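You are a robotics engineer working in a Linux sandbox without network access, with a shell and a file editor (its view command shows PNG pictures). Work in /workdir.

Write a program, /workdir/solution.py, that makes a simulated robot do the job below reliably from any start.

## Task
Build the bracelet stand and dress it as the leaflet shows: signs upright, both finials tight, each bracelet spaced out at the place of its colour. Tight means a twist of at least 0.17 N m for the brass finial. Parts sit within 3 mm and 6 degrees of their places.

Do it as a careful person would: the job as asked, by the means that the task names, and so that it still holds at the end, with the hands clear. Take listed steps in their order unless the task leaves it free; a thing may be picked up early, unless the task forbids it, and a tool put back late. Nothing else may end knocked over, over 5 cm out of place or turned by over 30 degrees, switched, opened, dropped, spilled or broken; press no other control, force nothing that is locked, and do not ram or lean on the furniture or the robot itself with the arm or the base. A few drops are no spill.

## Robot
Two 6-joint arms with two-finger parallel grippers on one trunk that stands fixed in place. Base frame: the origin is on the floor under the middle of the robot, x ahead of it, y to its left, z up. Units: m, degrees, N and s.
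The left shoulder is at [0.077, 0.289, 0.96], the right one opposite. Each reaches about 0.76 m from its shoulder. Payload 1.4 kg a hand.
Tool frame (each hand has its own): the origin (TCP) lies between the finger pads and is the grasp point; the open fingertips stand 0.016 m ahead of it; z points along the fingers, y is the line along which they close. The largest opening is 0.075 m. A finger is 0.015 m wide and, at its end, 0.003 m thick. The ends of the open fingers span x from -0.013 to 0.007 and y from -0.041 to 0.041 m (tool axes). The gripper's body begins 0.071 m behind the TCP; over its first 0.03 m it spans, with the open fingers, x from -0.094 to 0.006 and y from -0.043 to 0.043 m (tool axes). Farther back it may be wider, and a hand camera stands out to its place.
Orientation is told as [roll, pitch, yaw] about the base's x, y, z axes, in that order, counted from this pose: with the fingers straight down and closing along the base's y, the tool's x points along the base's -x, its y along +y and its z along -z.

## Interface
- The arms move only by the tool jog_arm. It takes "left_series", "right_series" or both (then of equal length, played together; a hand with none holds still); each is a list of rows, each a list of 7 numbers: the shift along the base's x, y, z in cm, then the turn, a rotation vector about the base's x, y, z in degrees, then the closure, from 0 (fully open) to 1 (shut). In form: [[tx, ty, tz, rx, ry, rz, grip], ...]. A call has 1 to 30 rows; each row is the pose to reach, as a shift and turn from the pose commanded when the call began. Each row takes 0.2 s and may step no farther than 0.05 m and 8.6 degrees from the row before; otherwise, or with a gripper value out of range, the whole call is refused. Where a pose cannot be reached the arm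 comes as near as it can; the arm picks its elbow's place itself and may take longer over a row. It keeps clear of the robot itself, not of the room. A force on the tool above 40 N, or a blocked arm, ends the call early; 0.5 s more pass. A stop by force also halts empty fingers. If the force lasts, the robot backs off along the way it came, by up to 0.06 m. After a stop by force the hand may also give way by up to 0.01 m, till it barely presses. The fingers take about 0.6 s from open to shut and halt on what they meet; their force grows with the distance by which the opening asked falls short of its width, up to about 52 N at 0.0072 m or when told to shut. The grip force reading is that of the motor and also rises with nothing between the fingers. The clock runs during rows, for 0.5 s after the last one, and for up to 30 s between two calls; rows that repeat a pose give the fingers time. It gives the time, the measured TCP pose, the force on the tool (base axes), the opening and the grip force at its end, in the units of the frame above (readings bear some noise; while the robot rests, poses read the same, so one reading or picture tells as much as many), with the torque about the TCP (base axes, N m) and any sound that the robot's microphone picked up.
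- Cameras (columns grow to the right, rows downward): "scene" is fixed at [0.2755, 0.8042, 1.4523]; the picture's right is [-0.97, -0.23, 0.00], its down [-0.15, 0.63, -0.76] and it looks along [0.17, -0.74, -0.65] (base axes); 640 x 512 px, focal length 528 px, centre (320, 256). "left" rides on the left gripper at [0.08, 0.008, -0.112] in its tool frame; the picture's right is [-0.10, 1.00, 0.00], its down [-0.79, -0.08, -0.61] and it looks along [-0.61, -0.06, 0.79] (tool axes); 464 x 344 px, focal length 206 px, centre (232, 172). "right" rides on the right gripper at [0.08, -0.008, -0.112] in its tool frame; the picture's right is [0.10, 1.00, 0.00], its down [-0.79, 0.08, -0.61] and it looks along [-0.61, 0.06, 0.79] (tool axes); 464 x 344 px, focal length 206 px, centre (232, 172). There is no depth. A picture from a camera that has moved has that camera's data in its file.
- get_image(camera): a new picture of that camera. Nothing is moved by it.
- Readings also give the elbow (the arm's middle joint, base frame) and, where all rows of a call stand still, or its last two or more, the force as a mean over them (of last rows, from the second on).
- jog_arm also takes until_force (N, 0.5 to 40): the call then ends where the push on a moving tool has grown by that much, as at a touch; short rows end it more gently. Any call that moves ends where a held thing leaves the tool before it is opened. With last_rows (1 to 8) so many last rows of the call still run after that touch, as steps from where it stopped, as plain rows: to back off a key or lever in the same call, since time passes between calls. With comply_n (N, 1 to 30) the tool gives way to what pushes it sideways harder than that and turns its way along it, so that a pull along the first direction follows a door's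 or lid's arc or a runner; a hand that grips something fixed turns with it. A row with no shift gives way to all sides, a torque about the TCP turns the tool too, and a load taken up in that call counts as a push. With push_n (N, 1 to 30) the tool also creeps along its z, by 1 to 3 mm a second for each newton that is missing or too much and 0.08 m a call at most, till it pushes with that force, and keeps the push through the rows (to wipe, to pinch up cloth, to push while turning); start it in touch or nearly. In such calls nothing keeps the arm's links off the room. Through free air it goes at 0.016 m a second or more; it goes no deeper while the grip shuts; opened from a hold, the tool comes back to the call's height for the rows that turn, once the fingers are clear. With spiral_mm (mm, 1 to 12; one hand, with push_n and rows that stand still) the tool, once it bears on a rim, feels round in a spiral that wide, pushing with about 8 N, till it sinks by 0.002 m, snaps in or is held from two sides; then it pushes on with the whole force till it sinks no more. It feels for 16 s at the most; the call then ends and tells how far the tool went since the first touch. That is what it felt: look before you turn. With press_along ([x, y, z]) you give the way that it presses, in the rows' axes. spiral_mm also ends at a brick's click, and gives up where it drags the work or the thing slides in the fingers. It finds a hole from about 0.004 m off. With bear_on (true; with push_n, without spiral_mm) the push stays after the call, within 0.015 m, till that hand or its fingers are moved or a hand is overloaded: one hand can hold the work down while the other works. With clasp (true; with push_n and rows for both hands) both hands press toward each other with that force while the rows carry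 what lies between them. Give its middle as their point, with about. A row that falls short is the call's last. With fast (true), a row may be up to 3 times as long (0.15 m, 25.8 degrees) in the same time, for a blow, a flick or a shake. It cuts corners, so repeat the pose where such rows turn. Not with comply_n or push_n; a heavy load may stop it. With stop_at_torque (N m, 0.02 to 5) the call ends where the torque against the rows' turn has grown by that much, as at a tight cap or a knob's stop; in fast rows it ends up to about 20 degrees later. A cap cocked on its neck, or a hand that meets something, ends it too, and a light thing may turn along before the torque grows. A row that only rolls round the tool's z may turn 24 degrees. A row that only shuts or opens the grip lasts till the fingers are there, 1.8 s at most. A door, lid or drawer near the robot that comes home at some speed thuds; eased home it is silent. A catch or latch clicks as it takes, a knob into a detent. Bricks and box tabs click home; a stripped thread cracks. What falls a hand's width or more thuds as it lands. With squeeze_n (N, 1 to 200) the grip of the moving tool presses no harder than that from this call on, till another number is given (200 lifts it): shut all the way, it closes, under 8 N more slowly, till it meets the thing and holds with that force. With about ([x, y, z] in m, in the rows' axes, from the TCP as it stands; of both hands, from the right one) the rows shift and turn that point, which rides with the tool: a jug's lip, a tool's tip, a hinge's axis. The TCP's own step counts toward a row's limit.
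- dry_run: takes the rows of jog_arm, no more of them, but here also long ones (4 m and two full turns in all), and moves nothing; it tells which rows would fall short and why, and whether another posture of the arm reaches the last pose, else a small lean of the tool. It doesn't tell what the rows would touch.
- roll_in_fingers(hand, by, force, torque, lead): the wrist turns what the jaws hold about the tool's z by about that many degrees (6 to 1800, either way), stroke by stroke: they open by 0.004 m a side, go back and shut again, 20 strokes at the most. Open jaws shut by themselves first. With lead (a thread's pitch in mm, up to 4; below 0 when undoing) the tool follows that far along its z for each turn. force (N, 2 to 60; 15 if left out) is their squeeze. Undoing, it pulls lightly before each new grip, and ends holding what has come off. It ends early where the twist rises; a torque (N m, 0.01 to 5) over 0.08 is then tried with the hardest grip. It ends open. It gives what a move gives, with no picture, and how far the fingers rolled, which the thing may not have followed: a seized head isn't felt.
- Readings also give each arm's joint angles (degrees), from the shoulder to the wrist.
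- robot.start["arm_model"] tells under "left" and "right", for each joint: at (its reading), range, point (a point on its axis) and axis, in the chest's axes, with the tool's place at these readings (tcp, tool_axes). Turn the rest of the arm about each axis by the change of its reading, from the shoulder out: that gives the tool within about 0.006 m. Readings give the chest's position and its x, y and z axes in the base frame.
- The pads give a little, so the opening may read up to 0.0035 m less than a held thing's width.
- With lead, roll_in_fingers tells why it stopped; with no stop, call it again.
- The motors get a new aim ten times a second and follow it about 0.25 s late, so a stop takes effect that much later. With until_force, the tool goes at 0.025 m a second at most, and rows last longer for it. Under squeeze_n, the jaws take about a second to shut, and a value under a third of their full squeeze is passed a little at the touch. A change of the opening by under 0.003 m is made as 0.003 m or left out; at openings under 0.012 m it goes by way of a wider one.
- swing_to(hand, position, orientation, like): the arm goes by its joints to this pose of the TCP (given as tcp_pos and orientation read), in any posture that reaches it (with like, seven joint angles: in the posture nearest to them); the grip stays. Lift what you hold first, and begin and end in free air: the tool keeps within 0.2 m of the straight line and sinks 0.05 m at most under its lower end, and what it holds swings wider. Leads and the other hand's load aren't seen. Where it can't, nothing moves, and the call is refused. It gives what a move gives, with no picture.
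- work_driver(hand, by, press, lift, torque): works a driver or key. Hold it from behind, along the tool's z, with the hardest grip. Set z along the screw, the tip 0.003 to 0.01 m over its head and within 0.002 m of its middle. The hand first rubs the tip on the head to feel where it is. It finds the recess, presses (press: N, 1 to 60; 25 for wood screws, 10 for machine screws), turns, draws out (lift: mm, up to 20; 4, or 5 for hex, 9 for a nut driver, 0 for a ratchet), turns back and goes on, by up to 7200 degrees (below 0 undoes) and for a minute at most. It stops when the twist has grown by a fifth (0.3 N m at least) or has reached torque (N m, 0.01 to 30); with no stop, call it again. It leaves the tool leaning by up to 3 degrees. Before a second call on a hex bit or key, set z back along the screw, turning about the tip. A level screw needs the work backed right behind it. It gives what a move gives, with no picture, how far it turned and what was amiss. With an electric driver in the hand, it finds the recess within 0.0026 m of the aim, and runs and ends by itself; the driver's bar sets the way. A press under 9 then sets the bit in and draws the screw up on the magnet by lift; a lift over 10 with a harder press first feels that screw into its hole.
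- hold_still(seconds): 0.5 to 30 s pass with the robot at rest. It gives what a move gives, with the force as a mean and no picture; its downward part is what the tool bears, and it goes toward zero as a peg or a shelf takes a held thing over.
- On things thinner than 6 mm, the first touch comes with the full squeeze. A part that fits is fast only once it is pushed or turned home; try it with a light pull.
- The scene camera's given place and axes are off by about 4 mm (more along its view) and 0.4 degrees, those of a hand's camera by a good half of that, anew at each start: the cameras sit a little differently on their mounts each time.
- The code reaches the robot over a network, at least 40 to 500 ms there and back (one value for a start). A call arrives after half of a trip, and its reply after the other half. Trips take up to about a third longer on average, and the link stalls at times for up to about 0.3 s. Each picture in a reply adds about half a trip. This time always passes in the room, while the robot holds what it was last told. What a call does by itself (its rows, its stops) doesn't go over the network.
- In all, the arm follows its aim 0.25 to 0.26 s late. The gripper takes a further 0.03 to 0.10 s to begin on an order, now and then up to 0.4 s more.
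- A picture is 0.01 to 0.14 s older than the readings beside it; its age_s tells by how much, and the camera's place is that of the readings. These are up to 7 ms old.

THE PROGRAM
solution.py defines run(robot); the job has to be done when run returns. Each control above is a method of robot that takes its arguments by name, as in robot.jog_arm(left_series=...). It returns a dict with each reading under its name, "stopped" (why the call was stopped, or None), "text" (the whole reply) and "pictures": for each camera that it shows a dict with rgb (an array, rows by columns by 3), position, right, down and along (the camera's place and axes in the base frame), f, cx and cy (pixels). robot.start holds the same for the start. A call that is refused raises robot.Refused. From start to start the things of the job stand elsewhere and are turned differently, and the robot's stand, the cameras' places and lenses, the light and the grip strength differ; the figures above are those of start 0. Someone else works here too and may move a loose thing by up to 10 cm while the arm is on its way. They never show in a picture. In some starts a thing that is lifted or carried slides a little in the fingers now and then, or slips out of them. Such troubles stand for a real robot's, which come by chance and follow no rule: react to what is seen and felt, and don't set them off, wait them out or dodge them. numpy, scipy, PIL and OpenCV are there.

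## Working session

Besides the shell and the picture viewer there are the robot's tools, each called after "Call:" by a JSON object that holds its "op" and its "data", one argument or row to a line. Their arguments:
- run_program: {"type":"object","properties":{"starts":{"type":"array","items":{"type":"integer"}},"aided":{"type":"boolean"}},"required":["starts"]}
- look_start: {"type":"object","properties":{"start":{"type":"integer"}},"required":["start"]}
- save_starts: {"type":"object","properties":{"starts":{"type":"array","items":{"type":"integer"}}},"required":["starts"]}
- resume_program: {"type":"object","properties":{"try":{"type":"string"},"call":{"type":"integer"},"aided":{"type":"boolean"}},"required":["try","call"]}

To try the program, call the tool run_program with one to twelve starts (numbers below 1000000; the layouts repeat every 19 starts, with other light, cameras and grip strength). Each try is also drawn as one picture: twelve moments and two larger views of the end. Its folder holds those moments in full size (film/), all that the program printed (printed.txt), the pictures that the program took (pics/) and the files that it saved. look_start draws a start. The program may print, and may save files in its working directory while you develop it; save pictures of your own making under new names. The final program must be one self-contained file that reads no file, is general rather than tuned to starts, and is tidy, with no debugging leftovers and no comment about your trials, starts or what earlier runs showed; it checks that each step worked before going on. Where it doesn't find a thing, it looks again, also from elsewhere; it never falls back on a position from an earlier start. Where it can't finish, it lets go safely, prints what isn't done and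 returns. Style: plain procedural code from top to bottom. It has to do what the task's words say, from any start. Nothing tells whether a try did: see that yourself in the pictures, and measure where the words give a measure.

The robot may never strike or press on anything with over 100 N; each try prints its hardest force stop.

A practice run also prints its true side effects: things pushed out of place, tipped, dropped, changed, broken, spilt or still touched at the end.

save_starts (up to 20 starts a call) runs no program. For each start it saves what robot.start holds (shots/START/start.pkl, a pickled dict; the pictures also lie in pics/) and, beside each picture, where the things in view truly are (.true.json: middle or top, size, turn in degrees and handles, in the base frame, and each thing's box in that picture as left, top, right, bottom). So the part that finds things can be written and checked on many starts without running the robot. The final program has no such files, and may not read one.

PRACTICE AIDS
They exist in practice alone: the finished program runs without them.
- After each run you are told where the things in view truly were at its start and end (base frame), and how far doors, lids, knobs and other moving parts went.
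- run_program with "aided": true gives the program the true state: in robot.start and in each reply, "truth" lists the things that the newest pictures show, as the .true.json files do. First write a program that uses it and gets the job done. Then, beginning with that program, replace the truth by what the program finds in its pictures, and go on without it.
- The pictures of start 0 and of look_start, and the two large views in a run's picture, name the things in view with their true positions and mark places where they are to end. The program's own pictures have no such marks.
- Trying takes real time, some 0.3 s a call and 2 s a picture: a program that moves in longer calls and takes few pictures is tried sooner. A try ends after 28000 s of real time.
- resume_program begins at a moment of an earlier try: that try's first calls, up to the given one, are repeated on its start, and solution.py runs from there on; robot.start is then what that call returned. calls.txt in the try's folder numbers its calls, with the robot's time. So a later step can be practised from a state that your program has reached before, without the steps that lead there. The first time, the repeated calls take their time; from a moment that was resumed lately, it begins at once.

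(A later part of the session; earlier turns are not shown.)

```bash
cd /workdir/dev; cat src/p8_plan.py src/p9_carry.py src/pa_base.py
```

```text
# ---------------------------------------------------------------- choosing grasps

PAD = np.array([[-0.002, 0, 0.007]])
UP = np.array([0.0, 0.0, 1.0])
TILTS = range(-30, 51, 10)


def pinches(frame, x, low, tilts, width, cost=0.0):
    """Grasps from above in a frame of the thing, with the pads at x and the fingertips down to that height (mm)."""
    grasps = []
    for tilt in tilts:
        tool = downward(0, tilt)
        place = [x / 1000 - put(tool, PAD)[0, 0], 0, low / 1000 - put(tool, FINGER_POINTS[:24, :3])[:, 2].min()]
        grasps.append((frame @ moved(tool, place), width / 1000, cost + 0.3 * (tilt / 50) ** 2))
    return grasps


def turns(axis, step):
    return pose(rot(np.arange(0, 360, step)[:, None] * AXES[axis]))


SIGN_GRASPS = pinches(spin(), 0, 11, TILTS, 54) + pinches(spin(z=180), 0, 11, TILTS, 54)
# For each kind: the grasps (tool pose on the thing, width, cost) by which it is fitted, those by which it is only shifted,
# the turns that leave it alike, and the squeeze (N).
HANDLING = {
    **{sign: (SIGN_GRASPS, [], turns(2, 360), 200) for sign in SLOT_Y},
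    **{post: (pinches(spin(), 0, SHAFT[post] - 18, TILTS, 20), [], turns(2, 90), 200) for post in SHAFT},
    "collar": (pinches(spin(), 0, -3.3, TILTS, 40) + pinches(spin(), -12, -3.3, (45, 50), 40), [], turns(2, 90), 200),
    "bar": (pinches(spin(), 0, -6, TILTS, 46),
            [grasp for roll in (-40, -20, 0, 20, 40) for x in (-70, -34, 34, 70)
             for grasp in pinches(spin(x=roll), x, -10, (0, 25, 45), 44, abs(x) / 30)], turns(2, 180), 200),
    "finial": (pinches(spin(), 0, -9, TILTS, 24), [], turns(2, 15), 200),
    "bracelet": (pinches(spin(), 0, -8, TILTS, 65) + pinches(spin(y=90), 0, -8.3, (-35, -30, 0, 20, 35, 45, 50), 65),
                 [grasp for yaw in (90, -90) for grasp in pinches(shift(z=0.0305) @ spin(z=yaw), 0, -7, (-20, 0, 20), 19.5, 1)],
                 np.vstack([turns(0, 15), spin(z=180) @ turns(0, 15)]), 20),
}
HOLDERS = ["rack", "holder", "tray 1", "tray 2"]
LIFT = 0.04 * UP


def grasps_of(name, fitting=False):
    """The grasps of a thing by (hand, number); all, or only those by which it is fitted."""
    grasps = sum(HANDLING[THINGS[name]["kind"]][:2 - fitting], [])
    return {(hand, g): grasp for hand in SIDE for g, grasp in enumerate(grasps)}


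def line(poses, step, count):
    """For each pose, poses along a straight way that begins there."""
    return moved(poses[..., None, :, :], np.linspace(0, 1, count)[:, None] * np.asarray(step)[..., None, :])


def stations(name, P, grasps, out=LIFT, spare=0.02, close=HOLDERS):
    """Those of the grasps by which a thing can be held at a pose and moved free by the shift out, and with which the hand
    can come or go with the fingers open by the spare width. Gives for each its cost, the thing's pose,
    the empty hand's shift and the grasp."""
    thing, alike, best = THINGS[name], HANDLING[THINGS[name]["kind"]][2], {}
    close, count = [name, "table", *close], int(np.linalg.norm(out) / 0.02) + 2
    THINGS[name] = {**thing, "pose": P, "state": "loose"}
    for (hand, g), (hold, width, price) in grasps.items():
        poses, opening = P @ alike, min(width + spare, FULL_OPEN)
        poses = poses[np.isfinite(strain(joints_for(hand, poses @ hold))) & ((poses @ hold)[:, 2, 2] < -0.2)]
        if len(poses):
            poses = poses[arm_room(hand, joints_for(hand, poses @ hold), opening, (), close) > 0.003]
        if not len(poses):
            continue
        T = poses @ hold
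        backs = 0.07 * np.stack([-T[:, :3, 2], unit(UP - T[:, :3, 2]), np.broadcast_to(UP, (len(T), 3))], 1)
        carried, empty = joints_for(hand, line(T, out, count)), joints_for(hand, line(T[:, None], backs, 5))
        costs = strain(carried).max(-1)[:, None] + 0.3 * strain(empty).max(-1) + price
        k, b = np.unravel_index(np.argsort(costs, None)[:min(12, np.isfinite(costs).sum())], costs.shape)
        room = np.minimum(arm_room(hand, carried[k], width, [name], close).min(-1), arm_room(hand, empty[k, b], opening, (), close).min(-1))
        totals = costs[k, b] + np.maximum(0.02 - room, 0) * 60
        if (room > 0.003).any():
            pick = np.argmin(np.where(room > 0.003, totals, np.inf))
            best[hand, g] = (totals[pick], poses[k[pick]], backs[k[pick], b[pick]], (hold, width, price))
    THINGS[name] = thing
    return best


def cheapest(first, second):
    """The (hand, grasp) that serves best at two stations, and its cost."""
    return min([(key, first[key][0] + second[key][0]) for key in first if key in second], key=lambda entry: entry[1], default=(None, np.inf))


def usable(found):
    return {key: station[3] for key, station in found.items()}


def free_spots(name, keep_clear):
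    """Poses on the table with much room round a thing, within easy reach and off the plan rows that the base will pass."""
    kind, spots = THINGS[name]["kind"], []
    x, y = np.meshgrid(np.arange(TABLE[0, 0] + 0.03, 0.6, 0.025), np.arange(-0.6, 0.61, 0.025))
    places = np.c_[x.ravel(), y.ravel(), np.full(x.size, TABLE_Z)]
    reach = np.hypot(places[:, 0] - shoulder("left")[0], np.abs(places[:, 1]) - shoulder("left")[1])
    for rest in {"bracelet": ["upright", "lying"], **dict.fromkeys([*SHAFT, *SLOT_Y], ["lying"])}.get(kind, ["upright"]):
        rolls = (kind, rest) == ("bracelet", "upright")
        for yaw in np.arange(0, RESTS[kind][rest][1], 22.5):
            poses = moved(spin(z=yaw) @ RESTS[kind][rest][0], places)
            points = put(poses, SHAPES[kind]["edges"][:40, :3])
            room = np.minimum(room_round(points, 0.0, [name, "table"]), sweep_room(keep_clear, points.reshape(-1, 3)).reshape(len(poses), -1).min(1))
            costs = 100 * (0.04 - room) + 12 * np.abs(reach - 0.36) + 2 * np.linalg.norm(places - THINGS[name]["pose"][:3, 3], axis=1) + rolls
            free = (room > 0.012) & on_table(points, 0.02 + 0.04 * rolls).all(1) & (reach > 0.22)
            spots += zip(costs[free], [rest] * free.sum(), poses[free])
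    return [spot[1:] for spot in sorted(spots, key=lambda spot: spot[0])]


def plan_parking(name, picks, wanted, keep_clear):
    """A spot where a thing can be put with one of the grasps that pick it up, and be taken with one of the wanted ones.
    Gives the (hand, grasp), the station at that spot and the way it then lies, or None."""
    plans, tried = [], []
    for rest, P in free_spots(name, keep_clear):
        if len(plans) < 4 and len(tried) < 150 and not any(gap(P, other)[0] < 0.06 and gap(P, other)[1] < 10 for other in tried):
            tried.append(P)
            if (takes := stations(name, P, usable(wanted))) and (puts := stations(name, P, usable(picks))):
                key, cost = cheapest(picks, puts)
                plans.append((cost + cheapest(takes, wanted)[1] + len(plans) / 4, key, puts[key], rest))
    return min(plans, key=lambda plan: plan[0])[1:] if plans else None


# ---------------------------------------------------------------- the stand as the leaflet shows it

SOCKET_DEPTH, SLOT_DEPTH, SAG = 22, 22, 7.3
POSTS = list(SOCKET_X)
# Bracelets in the leaflet's order: the post whose bar they hang on, and how far to the left of it (mm).
BRACELETS = {"yellow": ("short post", -45), "teal": ("short post", 45), "purple": ("short post", -90), "orange": ("short post", 90),
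             "white": ("tall post", -45), "red": ("tall post", 45), "blue": ("tall post", -90), "green": ("tall post", 90)}


def leaflet_steps():
    """The leaflet's steps, one for each part: the kind or name that is fitted, the kind that takes it, its pose on the base,
    how deep it goes in or on, and the shift (in the base's axes) that takes it well off."""
    top = {post: SHAFT[post] - SOCKET_DEPTH for post in POSTS}
    rows = [(sign, "base", [SLOT_X, SLOT_Y[sign], 27 - SLOT_DEPTH], 0, SLOT_DEPTH, 12 * UP) for sign in ("black sign", "red sign", "cream sign")]
    rows += [(post, "base", [SOCKET_X[post], 0, -SOCKET_DEPTH], 0, SOCKET_DEPTH, 12 * UP) for post in POSTS[::-1]]
    rows += [("collar", post, [SOCKET_X[post], 0, 4.5], 0, top[post], (TENON + STUD + 10) * UP) for post in POSTS[::-1]]
    rows += [("bar", post, [SOCKET_X[post], 0, top[post] + HUB / 2], 90, TENON, (STUD + 10) * UP) for post in POSTS]
    rows += [("finial", "bar", [SOCKET_X[post], 0, top[post] + HUB + 11], 0, TENON + STUD - HUB, 10 * UP) for post in POSTS]
    rows += [(colour + " bracelet", "bar", [SOCKET_X[post], y, top[post] + HUB / 2], 90, 0, (np.sign(y) * 150 - y) * AXES[1])
             for colour, (post, y) in BRACELETS.items()]
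    posts = lambda mate, x: None if mate == "base" else POSTS[list(SOCKET_X.values()).index(x)]
    return [{"part": part, "family": part.split()[-1], "mate": mate, "post": posts(mate, place[0]), "place": moved(spin(z=yaw), np.array(place) / 1000),
             "depth": depth / 1000, "out": (depth * UP + clear) / 1000} for part, mate, place, yaw, depth, clear in rows]


# ---------------------------------------------------------------- picking up and carrying

DOWNWARD = np.array([0.0, 0, -1, 0, 0, 0])


def holding():
    return next((hand for hand, arm in ARMS.items() if arm["held"]), None)


def held_pose(hand):
    return tool_of(hand) @ ARMS[hand]["hold"]


def carry(robot, hand, P, pace=0.012):
    glide(robot, hand, P @ inv(ARMS[hand]["hold"]), pace)


def press(robot, hand, poses, wrenches, point=(0, 0, 0)):
    """Lead the held thing through poses while a point of it bears with these forces and torques."""
    postures = joints_for(hand, poses @ inv(ARMS[hand]["hold"]))
    if not np.isfinite(postures).all():
        raise RuntimeError(f"out of the {hand} arm's reach")
    follow(robot, hand, postures, np.array([bearing(hand, q, wrench, put(P, [point])[0]) for q, wrench, P in zip(postures, wrenches, poses)]))


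def relax(robot, hand):
    """Stop pressing."""
    q = ARMS[hand]["q"]
    play(robot, hand, np.linspace(ARMS[hand]["aim"], q + lead(hand, q, 0), 4)[1:])


def sink(robot, hand, P, force):
    """Lead the held thing straight down to a pose and press it there. Gives how high (m) above that it stays."""
    start = held_pose(hand)
    parts = np.r_[eased(gap(start, P)[0], 0, 0.006), 1, 1]
    press(robot, hand, blend(start, P, parts), force * np.clip(3 * parts - 2, 0.3, 1)[:, None] * DOWNWARD)
    dbg("sunk", off(held_pose(hand), P))
    return (held_pose(hand) - P)[2, 3]


def glance(robot, hand, *without):
    """A view from where the hand is, in which what it holds covers its part."""
    picture, arm = snap(robot, hand), ARMS[hand]
    load = [(THINGS[arm["held"]]["kind"], held_pose(hand))] if arm["held"] and arm["held"] not in without else []
    return view_of(picture, eye_of(picture), covers(*without) + load)


def see_hold(hand, picture):
    """Check how the held thing sits in the fingers, and note it if it has slid. Tells whether it has."""
    arm, view = ARMS[hand], view_of(picture, camera_on(hand))
    kind = THINGS[arm["held"]]["kind"]
    seen, merit = track(kind, arm["hold"], [view], [2, 0.3, 2, 0.4, 3, 1], pose(p=PAD[0]))
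    before = closeness(kind, arm["hold"], [view])
    dbg("hold", off(seen, arm["hold"]), merit, before, arm["width"])
    if merit > before + 0.15:
        arm["hold"] = seen
    return False


def take(robot, name, hand, station):
    """Pick a thing up. Tells whether that worked; if not, the thing counts as lost."""
    _, P, back, (G, width, _) = station
    thing, arm, opening = THINGS[name], ARMS[hand], min(width + 0.02, FULL_OPEN)
    dbg("take", name, hand, P[:3, 3], "tool z", (P @ G)[:3, 2])
    make_way(robot, hand)
    grip(robot, hand, opening)
    travel(robot, hand, joints_for(hand, moved(P @ G, back)))
    for part in (0.4, 0.0):
        seen, merit = track(thing["kind"], P, [glance(robot, hand, name)], [2.5, 2.5, 0.7, 0.3, 0.3, 3])
        dbg("seen", off(seen, P), merit)
        if merit < 0.3:
            break
        P = seen
        glide(robot, hand, moved(P @ G, part * back - 0.0015 * UP))
    else:
        dbg("at", err(hand, P @ G))
        grip(robot, hand, 0.0, HANDLING[thing["kind"]][3])
        dbg("width", arm["width"], width)
        if abs(arm["width"] - width) < 0.004:
            hold = pose(inv(G)[:3, :3], np.where([1, 0, 1], (inv(tool_of(hand)) @ P)[:3, 3], inv(G)[:3, 3]))
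            arm["held"], arm["hold"], arm["grasp"], thing["state"] = name, hold, station[3], "held"
            glide(robot, hand, moved(tool_of(hand), LIFT))
            see_hold(hand, snap(robot, hand))
            return True
        grip(robot, hand, opening)
    glide(robot, hand, moved(P @ G, back))
    thing["state"] = "guessed"
    return False


def let_go(robot, hand, P, back, spare, state):
    """Open the fingers on a thing that is at this pose, and draw them back."""
    arm = ARMS[hand]
    relax(robot, hand)
    THINGS[arm["held"]].update(pose=P, state=state)
    arm["held"] = None
    grip(robot, hand, arm["width"] + spare)
    glide(robot, hand, moved(tool_of(hand), back))


def park(robot, name, wanted, keep_clear):
    """Put a thing elsewhere on the table, so that one of the wanted grasps can take it."""
    holder = holding()
    picks = {(holder, 0): (0, None, None, ARMS[holder]["grasp"])} if holder else stations(name, THINGS[name]["pose"], grasps_of(name))
    if not (plan := plan_parking(name, picks, wanted, keep_clear)):
        raise RuntimeError("no spot to put the " + name)
    (hand, g), (_, P, back, _), rest = plan
    dbg("park", name, hand, g, rest, P[:2, 3])
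    if holder or take(robot, name, hand, picks[hand, g]):
        travel(robot, hand, joints_for(hand, moved(P, LIFT) @ inv(ARMS[hand]["hold"])))
        carry(robot, hand, moved(P, -0.003 * UP), 0.006)
        dbg("down", off(held_pose(hand), P))
        THINGS[name]["rest"] = rest
        let_go(robot, hand, moved(P, (held_pose(hand) - P)[:3, 3] * [1, 1, 0]), back, 0.02, "loose")


def find_again(robot, name):
    """Look for a thing that isn't where it was: round that place first, then all over the table."""
    thing = THINGS[name]
    kind, centre = thing["kind"], np.r_[thing["pose"][:2, 3], TABLE_Z]
    views = circle(robot, nearer_hand(centre), centre, 0.3, 3)
    for everywhere in (False, True):
        for hand in SIDE if everywhere else ():
            make_way(robot, hand)
            for place in SURVEY:
                if load_room(hand, posture(hand, *place)) > 0.02:
                    travel(robot, hand, posture(hand, *place))
                    views.append(glance(robot, hand))
        found = find(kind, views, RESTS[kind]) if everywhere else search(kind, views, RESTS[kind], centre, 0.13)
        for merit, rest, T in sorted(found, key=lambda entry: -entry[0])[:3]:
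            dbg("candidate", name, merit, rest, T[:3, 3])
            if merit > 0.25:
                near = circle(robot, nearer_hand(T[:3, 3]), T[:3, 3], 0.22, 2)
                T, merit = settle_on(kind, T, near + best_views(views, T, 2), [3, 3, 0, 0, 0, 3])
                dbg("   closer", merit, T[:3, 3])
                if merit > 0.42:
                    return thing.update(pose=T, rest=rest, state="loose")
    raise RuntimeError("the " + name + " is nowhere to be seen")


def take_note_of_losses(robot):
    """Note a thing that has left the fingers, and look for all that is lost."""
    for hand, arm in ARMS.items():
        if arm["held"] and arm["width"] < arm["grasp"][1] - 0.005:
            THINGS[arm["held"]].update(pose=held_pose(hand), state="guessed")
            arm["held"] = None
    for name in [name for name, thing in THINGS.items() if thing["state"] == "guessed"]:
        find_again(robot, name)


# ---------------------------------------------------------------- sliding the base to face the robot

BASE_HALF = np.array([0.104, 0.102])
# The base is held by the wall between a socket and its rear or front face.
BASE_GRASPS = [grasp for x, width in ((90.25, 27.5), (-72.25, 63.5)) for yaw in (90, -90)
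               for grasp in pinches(shift(x=x / 1000) @ spin(z=yaw), 0, -7, (-30, -15, 0, 15, 30), width)]
BASE_DRAG, BASE_GYRATION = 12.5, 0.066


def on_plan(rows):
    """Poses of the base for rows of x, y and yaw."""
    rows = np.asarray(rows, float)
    return pose(rot(rows[..., 2:] * UP), rows * [1, 1, 0] + (TABLE_Z + 0.028) * UP)


def plan_of(T):
    return np.r_[T[:2, 3], yaw_of(T)]


def slide_rows(corners, step):
    """Rows of x, y and yaw that pass through these corners, about a step apart."""
    legs = [np.linspace(a, b, int(np.linalg.norm((b - a) * [1, 1, 0.002]) / step) + 2)[1:] for a, b in zip(corners, corners[1:])]
    return np.vstack([corners[0], *legs])


def sweep_room(rows, points):
    """The least distance of each point from the base on its way."""
    over = np.abs(put(inv(on_plan(rows)), points)[..., :2]) - BASE_HALF
    return (np.linalg.norm(np.maximum(over, 0), axis=-1) + np.minimum(over.max(-1), 0)).min(0)


def plan_slide():
    """A way for the base to a place near the robot, facing it: a shift, a turn and a shift.
    Gives its rows and the parts that lie in that way."""
    start = plan_of(THINGS["base"]["pose"])
    names = [name for name in THINGS if name not in ("base", "trunk")]
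    outlines = [put(THINGS[name]["pose"], SHAPES[THINGS[name]["kind"]]["edges"][:, :3]) for name in names]
    outlines = [points[np.argsort(points[:, 2] > TABLE_Z + 0.05, kind="stable")[:80]] for points in outlines]
    firsts, points = np.cumsum([0] + [len(points) for points in outlines[:-1]]), np.vstack(outlines)
    kinds = np.array([THINGS[name]["kind"] for name in names])
    movable = np.isin(kinds, ["bar", "collar", "finial", "bracelet"])
    asked = np.minimum(np.minimum.reduceat(sweep_room([start], points), firsts) - 0.002, 0.012)
    lack = lambda rows: np.maximum(asked - np.minimum.reduceat(sweep_room(rows, points), firsts), 0)
    price = lambda rows: np.where(movable, lack(rows) > 0.004, lack(rows) * np.where(kinds == "tray", 150, 400)).sum() + 0.01 * len(rows)
    goals = [np.array([x, y, 0]) for x in np.arange(max(TABLE[0, 0] + 0.112, 0.35), 0.43, 0.01) for y in np.arange(-0.06, 0.061, 0.01)]
    goal = min(goals, key=lambda goal: price([goal]) + 40 * max(goal[0] - 0.37, 0) + 300 * goal[1] ** 2 + np.hypot(*(goal - start)[:2]))
    pivots = [start[:2]] + [goal[:2] + [x, y] for x in np.arange(0, 0.15, 0.015) for y in np.arange(-0.06, 0.08, 0.015)]
    ways = [[start, np.r_[pivot, start[2]], np.r_[pivot, 0], goal] for pivot in pivots] if abs(start[2]) > 15 else [[start, goal]]
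    rows = slide_rows(min(ways, key=lambda corners: price(slide_rows(corners, 0.025))), 0.005)
    dbg("slide", start, goal, {n: round(1000 * v) for n, v in zip(names, lack(rows)) if v > 0})
    return rows, [name for name, hit in zip(names, movable & (lack(rows) > 0.004)) if hit]


def best_stroke(rows):
    """The hand and grasp that take the base farthest along these rows, and for how many rows."""
    strokes = []
    for hand in SIDE:
        for grasp in BASE_GRASPS:
            tools = on_plan(rows) @ grasp[0]
            q, above = joints_for(hand, tools), joints_for(hand, moved(tools, LIFT))
            costs = np.maximum(strain(q), strain(above))
            count = np.argmin(np.r_[costs < 1.5, False])
            count = np.argmin(np.r_[arm_room(hand, q[:count], grasp[1] + 0.016, ["base"]) > 0.008, False])
            if count > 1:
                strokes.append((count - 15 * (costs[:count].mean() + grasp[2]), hand, grasp, count))
    if not strokes:
        raise RuntimeError("no hold on the base")
    return max(strokes, key=lambda stroke: stroke[0])[1:]


def drag_wrenches(rows):
    """The force and torque that keep the base sliding along these rows."""
    twists = unit(np.gradient(rows, axis=0) * [1, 1, np.radians(BASE_GYRATION)]) * BASE_DRAG
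    return twists @ np.array([[1, 0, 0, 0, 0, 0], [0, 1, 0, 0, 0, 0], [0, 0, 0, 0, 0, BASE_GYRATION]])


def see_base(robot, hand):
    """Fit the base anew from where the hand is."""
    T, merit = track("base", THINGS["base"]["pose"], [glance(robot, hand, "base")], [4, 4, 1, 0.3, 0.3, 2])
    dbg("base", (plan_of(T) - plan_of(THINGS["base"]["pose"])) * [1000, 1000, 1], round(merit, 2))
    THINGS["base"]["pose"] = on_plan(plan_of(T))
    return T


def stroke_base(robot, rows):
    """Take the base by a wall and slide it along as many of these rows as one hand can."""
    hand, (G, width, _), count = best_stroke(rows)
    arm, base = ARMS[hand], THINGS["base"]
    make_way(robot, hand)
    grip(robot, hand, width + 0.016)
    travel(robot, hand, joints_for(hand, moved(base["pose"] @ G, LIFT)))
    B = see_base(robot, hand)
    glide(robot, hand, moved(B @ G, 0.012 * UP))
    glide(robot, hand, moved(B @ G, -0.002 * UP), 0.006)
    dbg("at", err(hand, B @ G), hand, width, count, len(rows))
    grip(robot, hand, 0.0)
    dbg("width", arm["width"])
    arm["held"], arm["hold"], base["state"] = "base", inv(tool_of(hand)) @ B, "held"
    path = rows[:count] + (plan_of(B) - rows[0]) * [1, 1, 0] * np.linspace(1, 0, count)[:, None]
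    level = B @ inv(on_plan(plan_of(B)))
    for part in np.array_split(np.arange(count), count // 12 + 1):
        press(robot, hand, level @ on_plan(path[part]), drag_wrenches(path)[part] + 2 * DOWNWARD)
        dbg("lag", off(held_pose(hand), level @ on_plan(path[part[-1]])))
    let_go(robot, hand, on_plan(plan_of(held_pose(hand))), LIFT, 0.014, "loose")
    see_base(robot, hand)


def face_base(robot):
    """Bring the base near and turn its front to the robot, after clearing its way."""
    for _ in range(8):
        rows, in_the_way = plan_slide()
        if len(rows) < 5:
            return
        for name in in_the_way:
            park(robot, name, {key: (0, None, None, grasp) for key, grasp in grasps_of(name, True).items()}, rows[::4])
        stroke_base(robot, rows)
    raise RuntimeError("the base didn't slide into place")
```

```bash
cd /workdir/dev; cat src/pb_fit.py src/pc_screw.py src/pd_job.py; cat ex16.py ex14.py ex8.py; cat ex19.py; cat lib.py; cat sh1.py
```

```text
# ---------------------------------------------------------------- fitting parts together

# How a kind goes in: the corner that leads (mm), and along x and y: the tilt toward it, how far aside of its mate it comes down (mm)
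# and the force (N) with which it then slides up to it. The last two are negative where the held part has the hole.
ENTRIES = {"sign": ((2, 27, -27), (14, 8), (1.2, 2.5, 0), (1.1, 1.4, 0)), "post": ((10, 10, 0), (8, 8), (3.5, 3.5, 0), (1, 1, 0)),
           "collar": ((11, 11, -4.5), (9, 9), (-2, -2, 0), (-1.2, -1.2, 0)), "bar": ((7.5, 7.5, -23), (8, 8), (-2.5, -2.5, 0), (-1.4, -1.4, 0)),
           "finial": ((2, 2, -11), (11, 11), (-1.8, -1.8, 0), (-1, -1, 0))}
WAYS = np.array([[1, 1, 0], [1, -1, 0], [-1, 1, 0], [-1, -1, 0]])
# A post leans in its socket by this share of its height before it resists.
POST_PLAY = 0.045
# The entry in stages: rows; shares of the way aside and of the mate's play; height (mm); shares of both tilts; shares of both
# sideways forces; and the downward force (N).
ENTRY_STAGES = [(0, 1, 0, 4, 1, 1, 0, 0, 0), (4, 1, 0, -3, 1, 1, 0, 0, 0), (2, 1, 0, -3, 1, 1, 0, 0, 2.5),
                (4, -0.3, -1, -3, 1, 1, 1.2, 1.2, 2.5), (2, -0.3, -1, -4, 1, 1, 1.2, 1.2, 2.5),
                (5, -0.3, -1, -4, 0, 1, 1, 1.8, 2), (1, -0.3, -1, -4, 0, 1, 1, 1.8, 2),
                (6, -0.3, -1, -5, 0, 0, 0.7, 1.3, 2.5), (3, 0, -0.3, -6, 0, 0, 0.2, 0.3, 3.5)]


def stages(*keys):
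    """Values, one a row, that go evenly from each key (rows, values...) to the next."""
    keys = np.array(keys, float)
    return np.stack([np.interp(np.arange(1, keys[:, 0].sum() + 1), np.cumsum(keys[:, 0]), column) for column in keys[:, 1:].T], -1)


def entry_poses(entry, mouth, way):
    """Poses of a part about the mouth of its place, row by row, the forces on its leading corner, and that corner."""
    corner, (along, across), aside, force, play = entry
    rows, corner = stages(*ENTRY_STAGES), (way + UP) * corner / 1000
    places = rows[:, 2:3] * UP + (rows[:, 1:2] * play - rows[:, :1] * aside) * way
    tilts = pose(rot(rows[:, [4, 3, 3]] * [-way[1] * across, way[0] * along, 0]))
    forces = (rows[:, [5, 6, 6]] * force * way) @ mouth[:3, :3].T - rows[:, 7:] * UP
    return mouth @ pose(p=corner + places / 1000) @ tilts @ pose(p=-corner), forces, corner


def best_ways(hand, entry, mouth, post):
    """The corners toward which the held part can be tilted, first the one with the most room."""
    costs = []
    for way in WAYS:
        poses = entry_poses(entry, mouth, way)[0][::3]
        q = joints_for(hand, poses @ inv(ARMS[hand]["hold"]))
        room = min(arm_room(hand, q, ARMS[hand]["width"], [post]).min(), thing_room(THINGS[ARMS[hand]["held"]]["kind"], poses, [post or "base"]).min())
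        costs.append(strain(q).max() + 100 * max(0.015 - room, 0) if room > 0 else np.inf)
    dbg("ways", np.array(costs))
    return [WAYS[k] for k in np.argsort(costs) if np.isfinite(costs[k])]


def catch(robot, hand, entry, mouth, way):
    """Dip one corner into its mate, slide up to it and straighten, first one way and then the other.
    Gives how deep (m) the part then is."""
    poses, forces, corner = entry_poses(entry, mouth, way)
    carry(robot, hand, poses[0], 0.008)
    dbg("catch", way[:2], (put(inv(mouth) @ held_pose(hand), [corner])[0] - corner) * 1000)
    for part in np.split(np.arange(len(poses)), [6, 12, 18]):
        press(robot, hand, poses[part], np.c_[forces, 0 * forces][part], corner)
        reached = put(inv(mouth) @ held_pose(hand), [corner])[0] - corner
        dbg("   ..", reached * 1000, turn_of(inv(mouth) @ held_pose(hand)))
        if (reached * way * np.sign(entry[3])).max() > 0.007 + entry[4] / 1000:
            return 0.0
    return -reached[2]


def entry_for(step):
    """A kind's entry, widened by how far (mm) its post leans at that height."""
    corner, tilts, aside, force = ENTRIES[step["family"]]
    play = POST_PLAY * (SHAFT[step["post"]] + TENON * (step["family"] != "collar")) if step["post"] else 0
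    return corner, tilts, np.array(aside) - play / 2 * (step["family"] != "finial"), force, play


def anchor(robot, hand, mate):
    """The pose that takes a part of the stand from where it is noted to where this hand's camera sees it.
    The base stands in for a part that is hidden."""
    view, thing, base = glance(robot, hand, mate, "base"), THINGS[mate], THINGS["base"]["pose"]
    see_hold(hand, view["picture"])
    seen, share, _, _ = refine("base", base, [view], [3, 3, 2, 0.5, 0.5, 1], 5)
    offset = seen @ inv(base) if share > 0.6 else np.eye(4)
    dbg("base", off(offset @ thing["pose"], thing["pose"]), share)
    if mate != "base":
        seen, merit = track(thing["kind"], offset @ thing["pose"], [view], [2, 2, 1, 1, 1, 1.5])
        dbg("mate", off(seen @ shift(z=SHAFT.get(mate, 0) / 1000), thing["pose"] @ shift(z=SHAFT.get(mate, 0) / 1000)), merit)
        offset = seen @ inv(thing["pose"]) if merit > 0.4 else offset
    return offset


def insert(robot, hand, P, step, mate):
    """Set a sign or post into the base, or a collar or bar over its post. Tells whether it went home."""
    entry, hover = entry_for(step), held_pose(hand)
    for attempt in range(4):
        goal = anchor(robot, hand, mate) @ P
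        mouth = goal @ shift(z=step["depth"])
        if not (ways := best_ways(hand, entry, mouth, step["post"])):
            return False
        way = ways[attempt % len(ways)]
        if step["post"]:
            carry(robot, hand, mouth @ shift(z=0.004), 0.008)
        if catch(robot, hand, entry, mouth, way) > 0.006 and sink(robot, hand, goal, 5) < 0.003:
            return True
        relax(robot, hand)
        carry(robot, hand, moved(held_pose(hand), (mouth - held_pose(hand))[2, 3] * UP + 0.008 * UP), 0.006)
        carry(robot, hand, hover)
    return False


def thread(robot, hand, P, step, mate):
    """Pass a bracelet over the end of its bar, along to its place, and down onto the bar."""
    carry(robot, hand, moved(anchor(robot, hand, mate) @ P, THINGS["base"]["pose"][:3, :3] @ step["out"]), 0.008)
    carry(robot, hand, anchor(robot, hand, mate) @ P, 0.008)
    goal = anchor(robot, hand, mate) @ P
    carry(robot, hand, moved(goal, -(SAG + 1) / 1000 * UP), 0.004)
    dbg("hung", off(held_pose(hand), goal))
    return True


# ---------------------------------------------------------------- screwing a finial on

def about_stud(goal, height, yaws):
    """Poses of a finial that stands so high above its place, at these turns."""
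    return moved(goal @ pose(rot(np.asarray(yaws, float)[:, None] * UP)), height * UP)


def stroke_of(hand, goal):
    """The longest run of turns, clockwise from above, through which the hand can follow a finial."""
    yaws = np.arange(180, -181, -5)
    q = joints_for(hand, about_stud(goal, 0.008, yaws) @ inv(ARMS[hand]["hold"]))
    fine = strain(q) < 1.1
    fine[fine] = arm_room(hand, q[fine], 0.04, (), built()) > 0.003
    run = max(np.split(np.arange(len(yaws)), np.nonzero(~fine)[0]), key=len)
    return yaws[run[fine[run]]]


def turn_on_stud(robot, hand, goal, height, yaw, force=0.0):
    """Turn the hand about the stud to that yaw, bearing down with that force."""
    now = yaw_of(inv(goal) @ held_pose(hand))
    yaws = now + (yaw - now) * np.r_[np.linspace(0, 1, int(abs(yaw - now) / 6.5) + 3)[1:]]
    press(robot, hand, about_stud(goal, height, yaws), np.tile(force * DOWNWARD, (len(yaws), 1)), (0, 0, -0.011))
    return (held_pose(hand) - goal)[2, 3]


def screw_on(robot, hand, P, step, mate):
    raise KeyError


# ---------------------------------------------------------------- the job

def built():
    return ["base"] + [name for name, thing in THINGS.items() if thing["state"] == "placed"]


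def spare_for(step):
    return 0.007 if step["family"] == "sign" else 0.016


def stations_on_stand(name, step, grasps):
    base = THINGS["base"]["pose"]
    return stations(name, base @ step["place"], grasps, base[:3, :3] @ step["out"], spare_for(step), built())


def fetch(robot, step):
    """Pick up a part for this step with a grasp that also serves at its place, or make such a grasp possible."""
    names = [name for name, thing in THINGS.items() if step["part"] in (name, thing["kind"]) and thing["state"] == "loose"]
    wanted = stations_on_stand(names[0], step, grasps_of(names[0], True))
    if not wanted:
        raise RuntimeError("no hand can put the " + step["part"] + " in its place")
    picks = {name: stations(name, THINGS[name]["pose"], usable(wanted)) for name in names}
    name = min(names, key=lambda name: cheapest(picks[name], wanted)[1])
    if key := cheapest(picks[name], wanted)[0]:
        take(robot, name, key[0], picks[name][key])
    else:
        park(robot, name, wanted, [plan_of(THINGS["base"]["pose"])])


def deliver(robot, hand, step):
    """Take the held part to its place and fit it, or put it down if it is held amiss. Tells whether it was fitted."""
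    arm, name, base = ARMS[hand], ARMS[hand]["held"], THINGS["base"]["pose"]
    if not (found := stations_on_stand(name, step, {(hand, 0): arm["grasp"]})):
        park(robot, name, stations_on_stand(name, step, grasps_of(name, True)), [plan_of(base)])
        return False
    _, P, back, _ = found[hand, 0]
    mate = min((other for other in built() if THINGS[other]["kind"] == step["mate"]), key=lambda other: gap(THINGS[other]["pose"], P)[0])
    travel(robot, hand, joints_for(hand, moved(P, base[:3, :3] @ step["out"]) @ inv(arm["hold"])))
    dbg("MARK", "hover " + step["part"], hand, P, back)
    if not {"bracelet": thread, "finial": screw_on}.get(step["family"], insert)(robot, hand, P, step, mate):
        return False
    let_go(robot, hand, P, back, spare_for(step), "placed")
    return True


def mount(robot, step):
    """Do one step of the leaflet, with further tries after any mishap."""
    for _ in range(10):
        try:
            take_note_of_losses(robot)
            if not holding():
                fetch(robot, step)
            if holding() and deliver(robot, holding(), step):
                return
        except (RuntimeError, robot.Refused) as trouble:
            print(f"{step['part']}: {trouble}")
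    raise RuntimeError("the " + step["part"] + " didn't go into its place")
def run(robot):
    robot=spy(robot); from_mark(robot)
    try:
        for i,step in list(enumerate(leaflet_steps()))[len(built())-1:]:
            print('step',i,step['part']); mount(robot,step); dbg('MARK','placed %d'%i)
    except Exception: traceback.print_exc(limit=-2)
    dump()
def flatten():
    for n,t in THINGS.items():
        if t['kind'] in('collar','finial') and t['state']=='loose': t['pose'][2,3]=TABLE_Z+RESTS[t['kind']]['upright'][0][2,3]
def run(robot):
    robot=spy(robot); resume(robot,int(open('/tmp/layout').read())); flatten()
    try: face_base(robot); mark('faced')
    except Exception: traceback.print_exc(limit=-2)
    dump()
def run(robot):
    robot=spy(robot)
    try:
        begin(robot); V=look_round(robot)
        make_way(robot,'left'); make_way(robot,'right'); mark('looked'); print(PRE,os.path.exists('/workdir/dev'),os.path.exists('/tmp/w0.pkl'),len(V),'views',len(LOG['calls']),round(_time.process_time()))
    except Exception: traceback.print_exc(limit=-2)
    dump()
def run(robot):
    robot=spy(robot); hand,goal,z=from_mark(robot); arm=ARMS[hand]
    def show(*a):
        print(*a,fmt(off(held_pose(hand),goal)),'%.3f'%wrench(hand)[5],TRUTH['reply'].get('sound') or '',arm['width'],TRUTH['reply'][hand+'_grasp_force'])
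    try:
        for sq in (12,20,28,36,45,200):
            relax(robot,hand); grip(robot,hand,.04); turn_on_stud(robot,hand,goal,0,60); grip(robot,hand,0,sq); show('grip',sq)
            for y in (50,40,30,10,-10,-30):
                turn_on_stud(robot,hand,goal,0,y,1); lag=yaw_of(inv(goal)@held_pose(hand))-y; show('  turn',y,'lag %.2f'%lag)
            tr(robot,hand,'velvet','base')
    except Exception: traceback.print_exc(limit=-2)
    dump()
import sys,time; sys.path.insert(0,'/workdir/dev')
from util import *
for _f in sorted(glob.glob('/workdir/dev/src/p*.py')): exec(compile(open(_f).read(),_f,'exec'))
bare=view_of
def overlay(view,items,k=2,mask=False):
    pic=view['picture']; im=cv2.resize(np.clip(pic['smooth'],0,255).astype(np.uint8),None,fx=k,fy=k,interpolation=cv2.INTER_CUBIC)
    if mask: im[cv2.resize(pic['free'].astype(np.uint8),None,fx=k,fy=k,interpolation=cv2.INTER_NEAREST)==0,0]+=60
    for kind,T in items:
        f=trace(view,kind,T,2)
        if f:
            for u in project(pic,put(inv(view['eye'])@T,f['points'])): cv2.circle(im,tuple(np.int32((u+.5)*k)),max(1,k//3),(0,255,0),-1)
    return im[::-1,::-1]
def true_things(s):
    out=[]
    for t in truth(s):
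        n=t['name']; c=np.array(t['centre']); y=t['yaw']
        if 'base' in n: out.append(('base',pose(rot([0,0,y+90]),[c[0],c[1],.768])))
        elif 'post' in n: out.append((n.split()[0]+' post',pose(rot([0,0,y+90]),[c[0],c[1],.746])))
        elif 'collar' in n: out.append(('collar',pose(rot([0,0,y]),c)))
        elif 'velvet' in n: out.append(('bar',pose(rot([0,0,y]),c)))
        elif 'bracelet' in n: out.append(('bracelet',pose(rot([0,0,y])@rot([0,t['tilt'],0]),c)))
    S=sorted([t['centre'] for t in truth(s) if 'sign' in t['name']])
    if len(S)==3: out+=[(k+' sign',pose(p=c)) for k,c in zip(('red','cream','black'),S)]
    return out
def oldcam(h,p,q,way,tau,mount):
    T=forward(h,q+p[:6]+p[17:23]*way+p[23:29]*tau+p[29:35]*np.tanh(tau/.1)); sh=pose(p=shoulder(h))
    return sh@pose(rot([p[9],p[10],0]),p[6:9]/1000)@inv(sh)@T@pose(rot(p[11:14]),p[14:17]/1000)@mount
def true_views(s):
    CAL=pickle.load(open('/tmp/cal.pkl','rb')); OUT=pickle.load(open('/tmp/sight.pkl','rb')); L,M=survey_log(s); V=[]
    for h in SIDE:
        o=OUT[s,h]; W=[]
        for x in o['S']:
            p=L[x['i']]; pic=develop(p,h,o['mount'],p['w'],p['way']); W.append(bare(pic,oldcam(h,CAL[s,h],x['q'],x['way'],x['tau'],o['mount'])))
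        t=np.vstack([table_pixels(v['picture'],v['eye']) for v in W]); t=t[t[:,2]>np.percentile(t[:,2],45)]; cast=np.median(t,0)
        for v in W: balance(v['picture'],v['eye'],cast)
        V+=W
    return V
def more_things(s):
    T=true_things(s); d=dict(T)
    T.append(('holder',pose(p=np.r_[(d['short post'][:2,3]+d['tall post'][:2,3])/2,.753]))); T.append(('rack',pose(p=np.r_[d["cream sign"][:2,3],.752])))
    return T
def crop(v,items,at,size=.09,k=6):
    X=put(inv(v['eye']),[at])[0]; u=project(v['picture'],X); r=int(size*206/X[2]); 
    if not in_sight(v['picture'],X,u)[0]: return None
    im=overlay(v,items,k)[::-1,::-1]; return cv2.resize(cv2.getRectSubPix(np.ascontiguousarray(im),(2*r*k,2*r*k),tuple((u+.5)*k)),(460,460),interpolation=cv2.INTER_AREA)[::-1,::-1]
def load_survey(s):
    L,M=survey_log(s); P=[]
    for h in SIDE:
        fit_mount(h,[develop(p,h,CAMERA_MOUNT[h],p['w'],p['way']) for p in L if p['cam']==h and p['w']>.07])
        P+=[develop(p,h,ARMS[h]['mount'],p['w'],p['way']) for p in L if p['cam']==h]
    return P
def cal_views(s):
    """views by the program's own calibration, and the pose that takes truth into that frame"""
    P=load_survey(s)
    if not os.path.exists(f'/tmp/c{s}.pkl'):
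        B=calibrate(P); pickle.dump((B,{h:dict(ARMS[h]) for h in SIDE}),open(f'/tmp/c{s}.pkl','wb'))
    B,A=pickle.load(open(f'/tmp/c{s}.pkl','rb'))
    for h in SIDE: ARMS[h].update(A[h]); fit_cast(h,[p for p in P if p['hand']==h])
    return [view_of(p,eye_of(p),[('trunk',np.eye(4))]) for p in P],B,B@inv(dict(true_things(s))['base'])
def run_log(n,s=None): return pickle.load(open(glob.glob(f'/workdir/runs/{n:03d}_start{"*" if s is None else s}/log.pkl')[0],'rb'))
def shot_view(p,cov=()):
    h=p['cam']; ARMS[h].update(p['arm']); pic=develop(p,h,ARMS[h]['mount'],p['w'],p['way'])
    if 'cast' in ARMS[h]: balance(pic,eye_of(pic),ARMS[h]['cast'])
    return view_of(pic,eye_of(pic),cov)
def zoom(v,items,at,size=.05,px=300,gain=1):
    X=put(inv(v['eye']),[at])[0]; u=project(v['picture'],X); r=size*v['picture']['f']/X[2]; k=px/(2*r)
    M=np.array([[k,0,px/2-k*u[0]],[0,k,px/2-k*u[1]]]); im=np.clip(255*(cv2.warpAffine(v['picture']['smooth'],M,(px,px),flags=cv2.INTER_CUBIC).clip(0)*gain/255)**.8,0,255).astype(np.uint8)
    for kind,T in items:
        f=trace(v,kind,T,2)
        if f:
            for w in project(v['picture'],put(inv(v['eye'])@T,f['points'])): cv2.circle(im,tuple(np.int32(np.round(M@[w[0],w[1],1]))),1,(0,255,0),-1)
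    return im[::-1,::-1]
def load_run(n,s,count=None):
    L=run_log(n,s); P=[]
    for h in SIDE: ARMS[h].update([p for p in L['shots'] if p['cam']==h][-1]['arm'])
    for p in L['shots'][:count]:
        h=p['cam']; P.append(develop(p,h,ARMS[h]['mount'],p['w'],p['way'])); balance(P[-1],eye_of(P[-1]),ARMS[h]['cast'])
    return L,P
def report(s,things=None,least=0):
    things=things or THINGS; W=things['base']['pose']@inv(dict(true_things(s))['base']); o=''
    for n,t in things.items():
        c=[gap(t['pose'],W@T)[0]*1000 for k,T in more_things(s) if k==t['kind']]
        if n not in('trunk','base','unknown') and (not c or min(c)>least): o+='%s(%d,%d,%d)%s '%(n.replace('bracelet','b'),*t['pose'][:3,3]*1000,'e%.0f'%min(c) if c else '')
    print(s,o)
import copy
def world(s):
    st=copy.deepcopy(pickle.load(open('/workdir/dev/worlds.pkl','rb'))[s][2]); THINGS.clear(); THINGS.update(st['things']); TABLE[:]=st['table']
    for h in SIDE: ARMS[h].clear(); ARMS[h].update(st['arms'][h])
COL={'teal':(0,150,150),'blue':(0,0,255),'purple':(150,0,200),'red':(255,0,0),'orange':(255,140,0),'yellow':(220,200,0),'green':(0,180,0),'white':(150,150,150)}
def draw(k=330,label=''):
    im=np.full((int(.8*k),int(1.4*k),3),255,np.uint8); f=lambda p:(int((.7-p[1])*k),int((.9-p[0])*k))
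    cv2.rectangle(im,f(TABLE[0]),f(TABLE[1]),(200,200,200))
    for n,t in THINGS.items():
        for p in put(t['pose'],SHAPES[t['kind']]['edges'][:,:3]): cv2.circle(im,f(p),0,COL.get(n.split()[0],(0,0,0)),-1)
    cv2.putText(im,label,(3,14),0,.5,(0,0,0)); return im
from lib import *
L=run_log(int(sys.argv[1])); ims=[]
idx=eval(sys.argv[2]) if len(sys.argv)>2 else range(len(L['shots']))
size=float(sys.argv[3]) if len(sys.argv)>3 else .06
for i in idx:
    p=L['shots'][i]; v=shot_view(p); h=p['cam']; T=v['eye']@inv(camera_on(h))
    items=[(t['kind'],T@p['hold'] if t['state']=='held' else t['pose']) for n,t in p['things'].items() if n not in('trunk','leaflet') and (t['state']=='held' or gap(t['pose'],T)[0]<.2)]
    im=np.ascontiguousarray(zoom(v,items if len(sys.argv)<5 else [],put(T,[[0,0,.02]])[0],size,330)); cv2.putText(im,str(i),(3,14),0,.5,(255,0,0)); ims.append(im)
save(grid(ims,4),'/tmp/o.png')
```

```bash
cd /workdir/dev; cat leaf.py; cat leaf2.py; cat leaf3.py; cat util.py; ls /workdir /workdir/runs | head -120
```

```text
from util import *
im0=start(0)['pictures']['scene']['rgb']
W,H=840,620
src=np.float32([[34.5,152.5],[187,68],[253.5,185],[138,291]])
H0=cv2.getPerspectiveTransform(src,np.float32([[0,0],[W,0],[W,H],[0,H]]))
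ref=cv2.warpPerspective(im0,H0,(W,H),flags=cv2.INTER_CUBIC)
sift=cv2.SIFT_create(contrastThreshold=0.02)
def feats(im,up):
    g=cv2.resize(cv2.cvtColor(im,cv2.COLOR_RGB2GRAY),None,fx=up,fy=up,interpolation=cv2.INTER_CUBIC)
    k,d=sift.detectAndCompute(g,None); return (np.float32([a.pt for a in k])+.5)/up-.5,d
def align(im,ref,H1=None):
    if H1 is None:
        best=None
        A=cv2.AffineFeature_create(sift,3)
        g=cv2.resize(cv2.cvtColor(im,cv2.COLOR_RGB2GRAY),None,fx=2,fy=2,interpolation=cv2.INTER_CUBIC)
        k,d=A.detectAndCompute(g,None); p=(np.float32([a.pt for a in k])+.5)/2-.5
        pr,dr=feats(ref,0.6)
        m=cv2.BFMatcher().knnMatch(dr,d,k=2); m=[a for a,b in m if a.distance<0.92*b.distance]
        H1,inl=cv2.findHomography(p[[a.trainIdx for a in m]],pr[[a.queryIdx for a in m]],cv2.USAC_MAGSAC,6,maxIters=50000)
    return H1
if __name__=='__main__':
    out=[];Hs={}
    for s in range(19):
        p=start(s)['pictures']['scene']; im=p['rgb']
        H1=align(im,ref); Hs[s]=H1
        c=cv2.perspectiveTransform(np.float32([[[0,H],[W,H]]]),np.linalg.inv(H1))[0]
        print(s,onz(p,*c[0],.74),onz(p,*c[1],.74))
        out.append(cv2.warpPerspective(im,H1,(W,H),flags=cv2.INTER_CUBIC))
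    pickle.dump(Hs,open('/tmp/Hs.pkl','wb'))
    save(grid([o[430:,420:] for o in out],4),'/tmp/a.png')
from leaf import *
L=pickle.load(open('../runs/004_start2/log.pkl','rb'))
Hs=pickle.load(open('/tmp/Hs.pkl','rb'))
ref=cv2.warpPerspective(start(15)['pictures']['scene']['rgb'],Hs[15],(W,H),flags=cv2.INTER_CUBIC)
ref[:,:200]=cv2.warpPerspective(start(10)['pictures']['scene']['rgb'],Hs[10],(W,H),flags=cv2.INTER_CUBIC)[:,:200]
ims=[list(r['pictures'].values())[0]['rgb'] for r in L]
S=np.diag([2.,2,1]); acc=np.zeros((H*2,W*2,3)); wt=np.zeros((H*2,W*2))+1e-9
HH=[]
for im in ims:
    H1=align(im,ref); HH.append(H1)
pickle.dump(HH,open('/tmp/HH.pkl','wb'))
for im,H1 in zip(ims,HH):
    if H1 is None: continue
    m=np.zeros(im.shape[:2],np.float32); m[2:138,2:-2]=1; m[138:220,192:285]=1
    w=cv2.warpPerspective(im,S@H1,(W*2,H*2),flags=cv2.INTER_CUBIC).astype(float)
    yy,xx=np.mgrid[:H*2,:W*2]; Hi=np.linalg.inv(S@H1)
    den=Hi[2,0]*xx+Hi[2,1]*yy+Hi[2,2]; sc=np.abs(np.linalg.det(Hi)/den**3)
    mm=cv2.warpPerspective(m,S@H1,(W*2,H*2))*sc**4*1e6
    k=mm>wt
    g=200/np.percentile(w[mm>0],85) if (mm>0).any() else 1
    acc[k]=w[k]*g; wt[k]=mm[k]
save(np.clip(255*(acc/230).clip(0)**0.8,0,255).astype(np.uint8),'/tmp/a.png')
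from lib import *
ims=[]
for s in (0,9,13):
    TABLE[:]=[[.1,-.8],[1,.8]]
    V,B,F2=cal_views(s); G=chart(V,(.1,-.8),(1.1,.8)); find_table(G); print(TABLE.ravel())
    row=[]
    for lv in (0,3,14,26):
        L=layer(G,lv); im=np.stack([L[MATERIAL['paper']],L[MATERIAL['table']],L[MATERIAL['grey']]],-1); row.append((np.clip(im,0,1)*255).astype(np.uint8)[::-1,::-1])
    ims+=row
save(grid(ims,4),'/tmp/o.png')
import json,pickle,numpy as np,cv2,os,glob
from scipy.spatial.transform import Rotation as Rot
np.set_printoptions(precision=4,suppress=True,linewidth=160)
def start(s): return pickle.load(open(f'/workdir/shots/{s}/start.pkl','rb'))
def truth(s):
    T={}
    for c in ['scene','left','right']:
        for t in json.load(open(f'/workdir/shots/{s}/pics/000_{c}.true.json'))['things']:
            T[(t['name'],tuple(t['centre']))]=t
    return sorted(T.values(),key=lambda t:(t['name'],t['centre'][1]))
def ray(p,u,v):
    return np.array(p['along'])+np.array(p['right'])*(u-p['cx'])/p['f']+np.array(p['down'])*(v-p['cy'])/p['f']
def onz(p,u,v,z):
    d=ray(p,u,v); o=np.array(p['position']); return o+d*(z-o[2])/d[2]
def save(img,name,scale=1,interp=cv2.INTER_CUBIC):
    if scale!=1: img=cv2.resize(img,None,fx=scale,fy=scale,interpolation=interp)
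    cv2.imwrite(name,img[...,::-1] if img.ndim==3 else img)
def grid(ims,n):
    ims=list(ims)
    while len(ims)%n: ims.append(np.zeros_like(ims[0]))
    return np.vstack([np.hstack(ims[i:i+n]) for i in range(0,len(ims),n)])
def survey_log(s):
    return pickle.load(open(glob.glob(f'/workdir/runs/01[02]_start{s}/log.pkl')[0],'rb'))
/workdir:
__pycache__
dev
lst.py
pics
runs
shots
solution.py
start0

/workdir/runs:
002_start4
003_start0
004_start2
005_start0
005_start17
006_start0
007_start4
008_start4
009_start0
009_start15
009_start16
009_start7
010_start0
010_start1
010_start2
011_start0
012_start10
012_start11
012_start12
012_start13
012_start14
012_start3
012_start4
012_start5
012_start6
012_start7
012_start8
012_start9
013_start9
014_start0
015_start2
015_start9
016_start0
016_start1
016_start4
016_start7
016_start8
016_start9
017_start10
017_start12
017_start13
017_start2
017_start3
017_start5
017_start6
018_start1
018_start11
018_start14
018_start15
018_start16
018_start17
018_start18
019_start14
020_start14
021_start14
022_start14
023_start14
024_start14
025_start14
026_start14
027_start1
028_start1
029_start1
030_start1
031_start1
032_start1
033_start1
034_start1
035_start1
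036_start1
037_start1
038_start1
039_start1
040_start1
041_start1
042_start1
043_start1
044_start1
045_start1
046_start1
047_start1
048_start1
049_start1
050_start1
```

```bash
cd /workdir/dev; export OMP_NUM_THREADS=1 OPENBLAS_NUM_THREADS=1; rm -f /tmp/a.png; ls /tmp/Hs.pkl || python leaf.py >/dev/null; time python leaf2.py; ls -la /tmp/a.png
```

```text
/tmp/Hs.pkl
-rw-r--r-- 1 agent agent 1974315 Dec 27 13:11 /tmp/a.png
real	0m49.220s
user	1m31.975s
sys	0m0.982s
```

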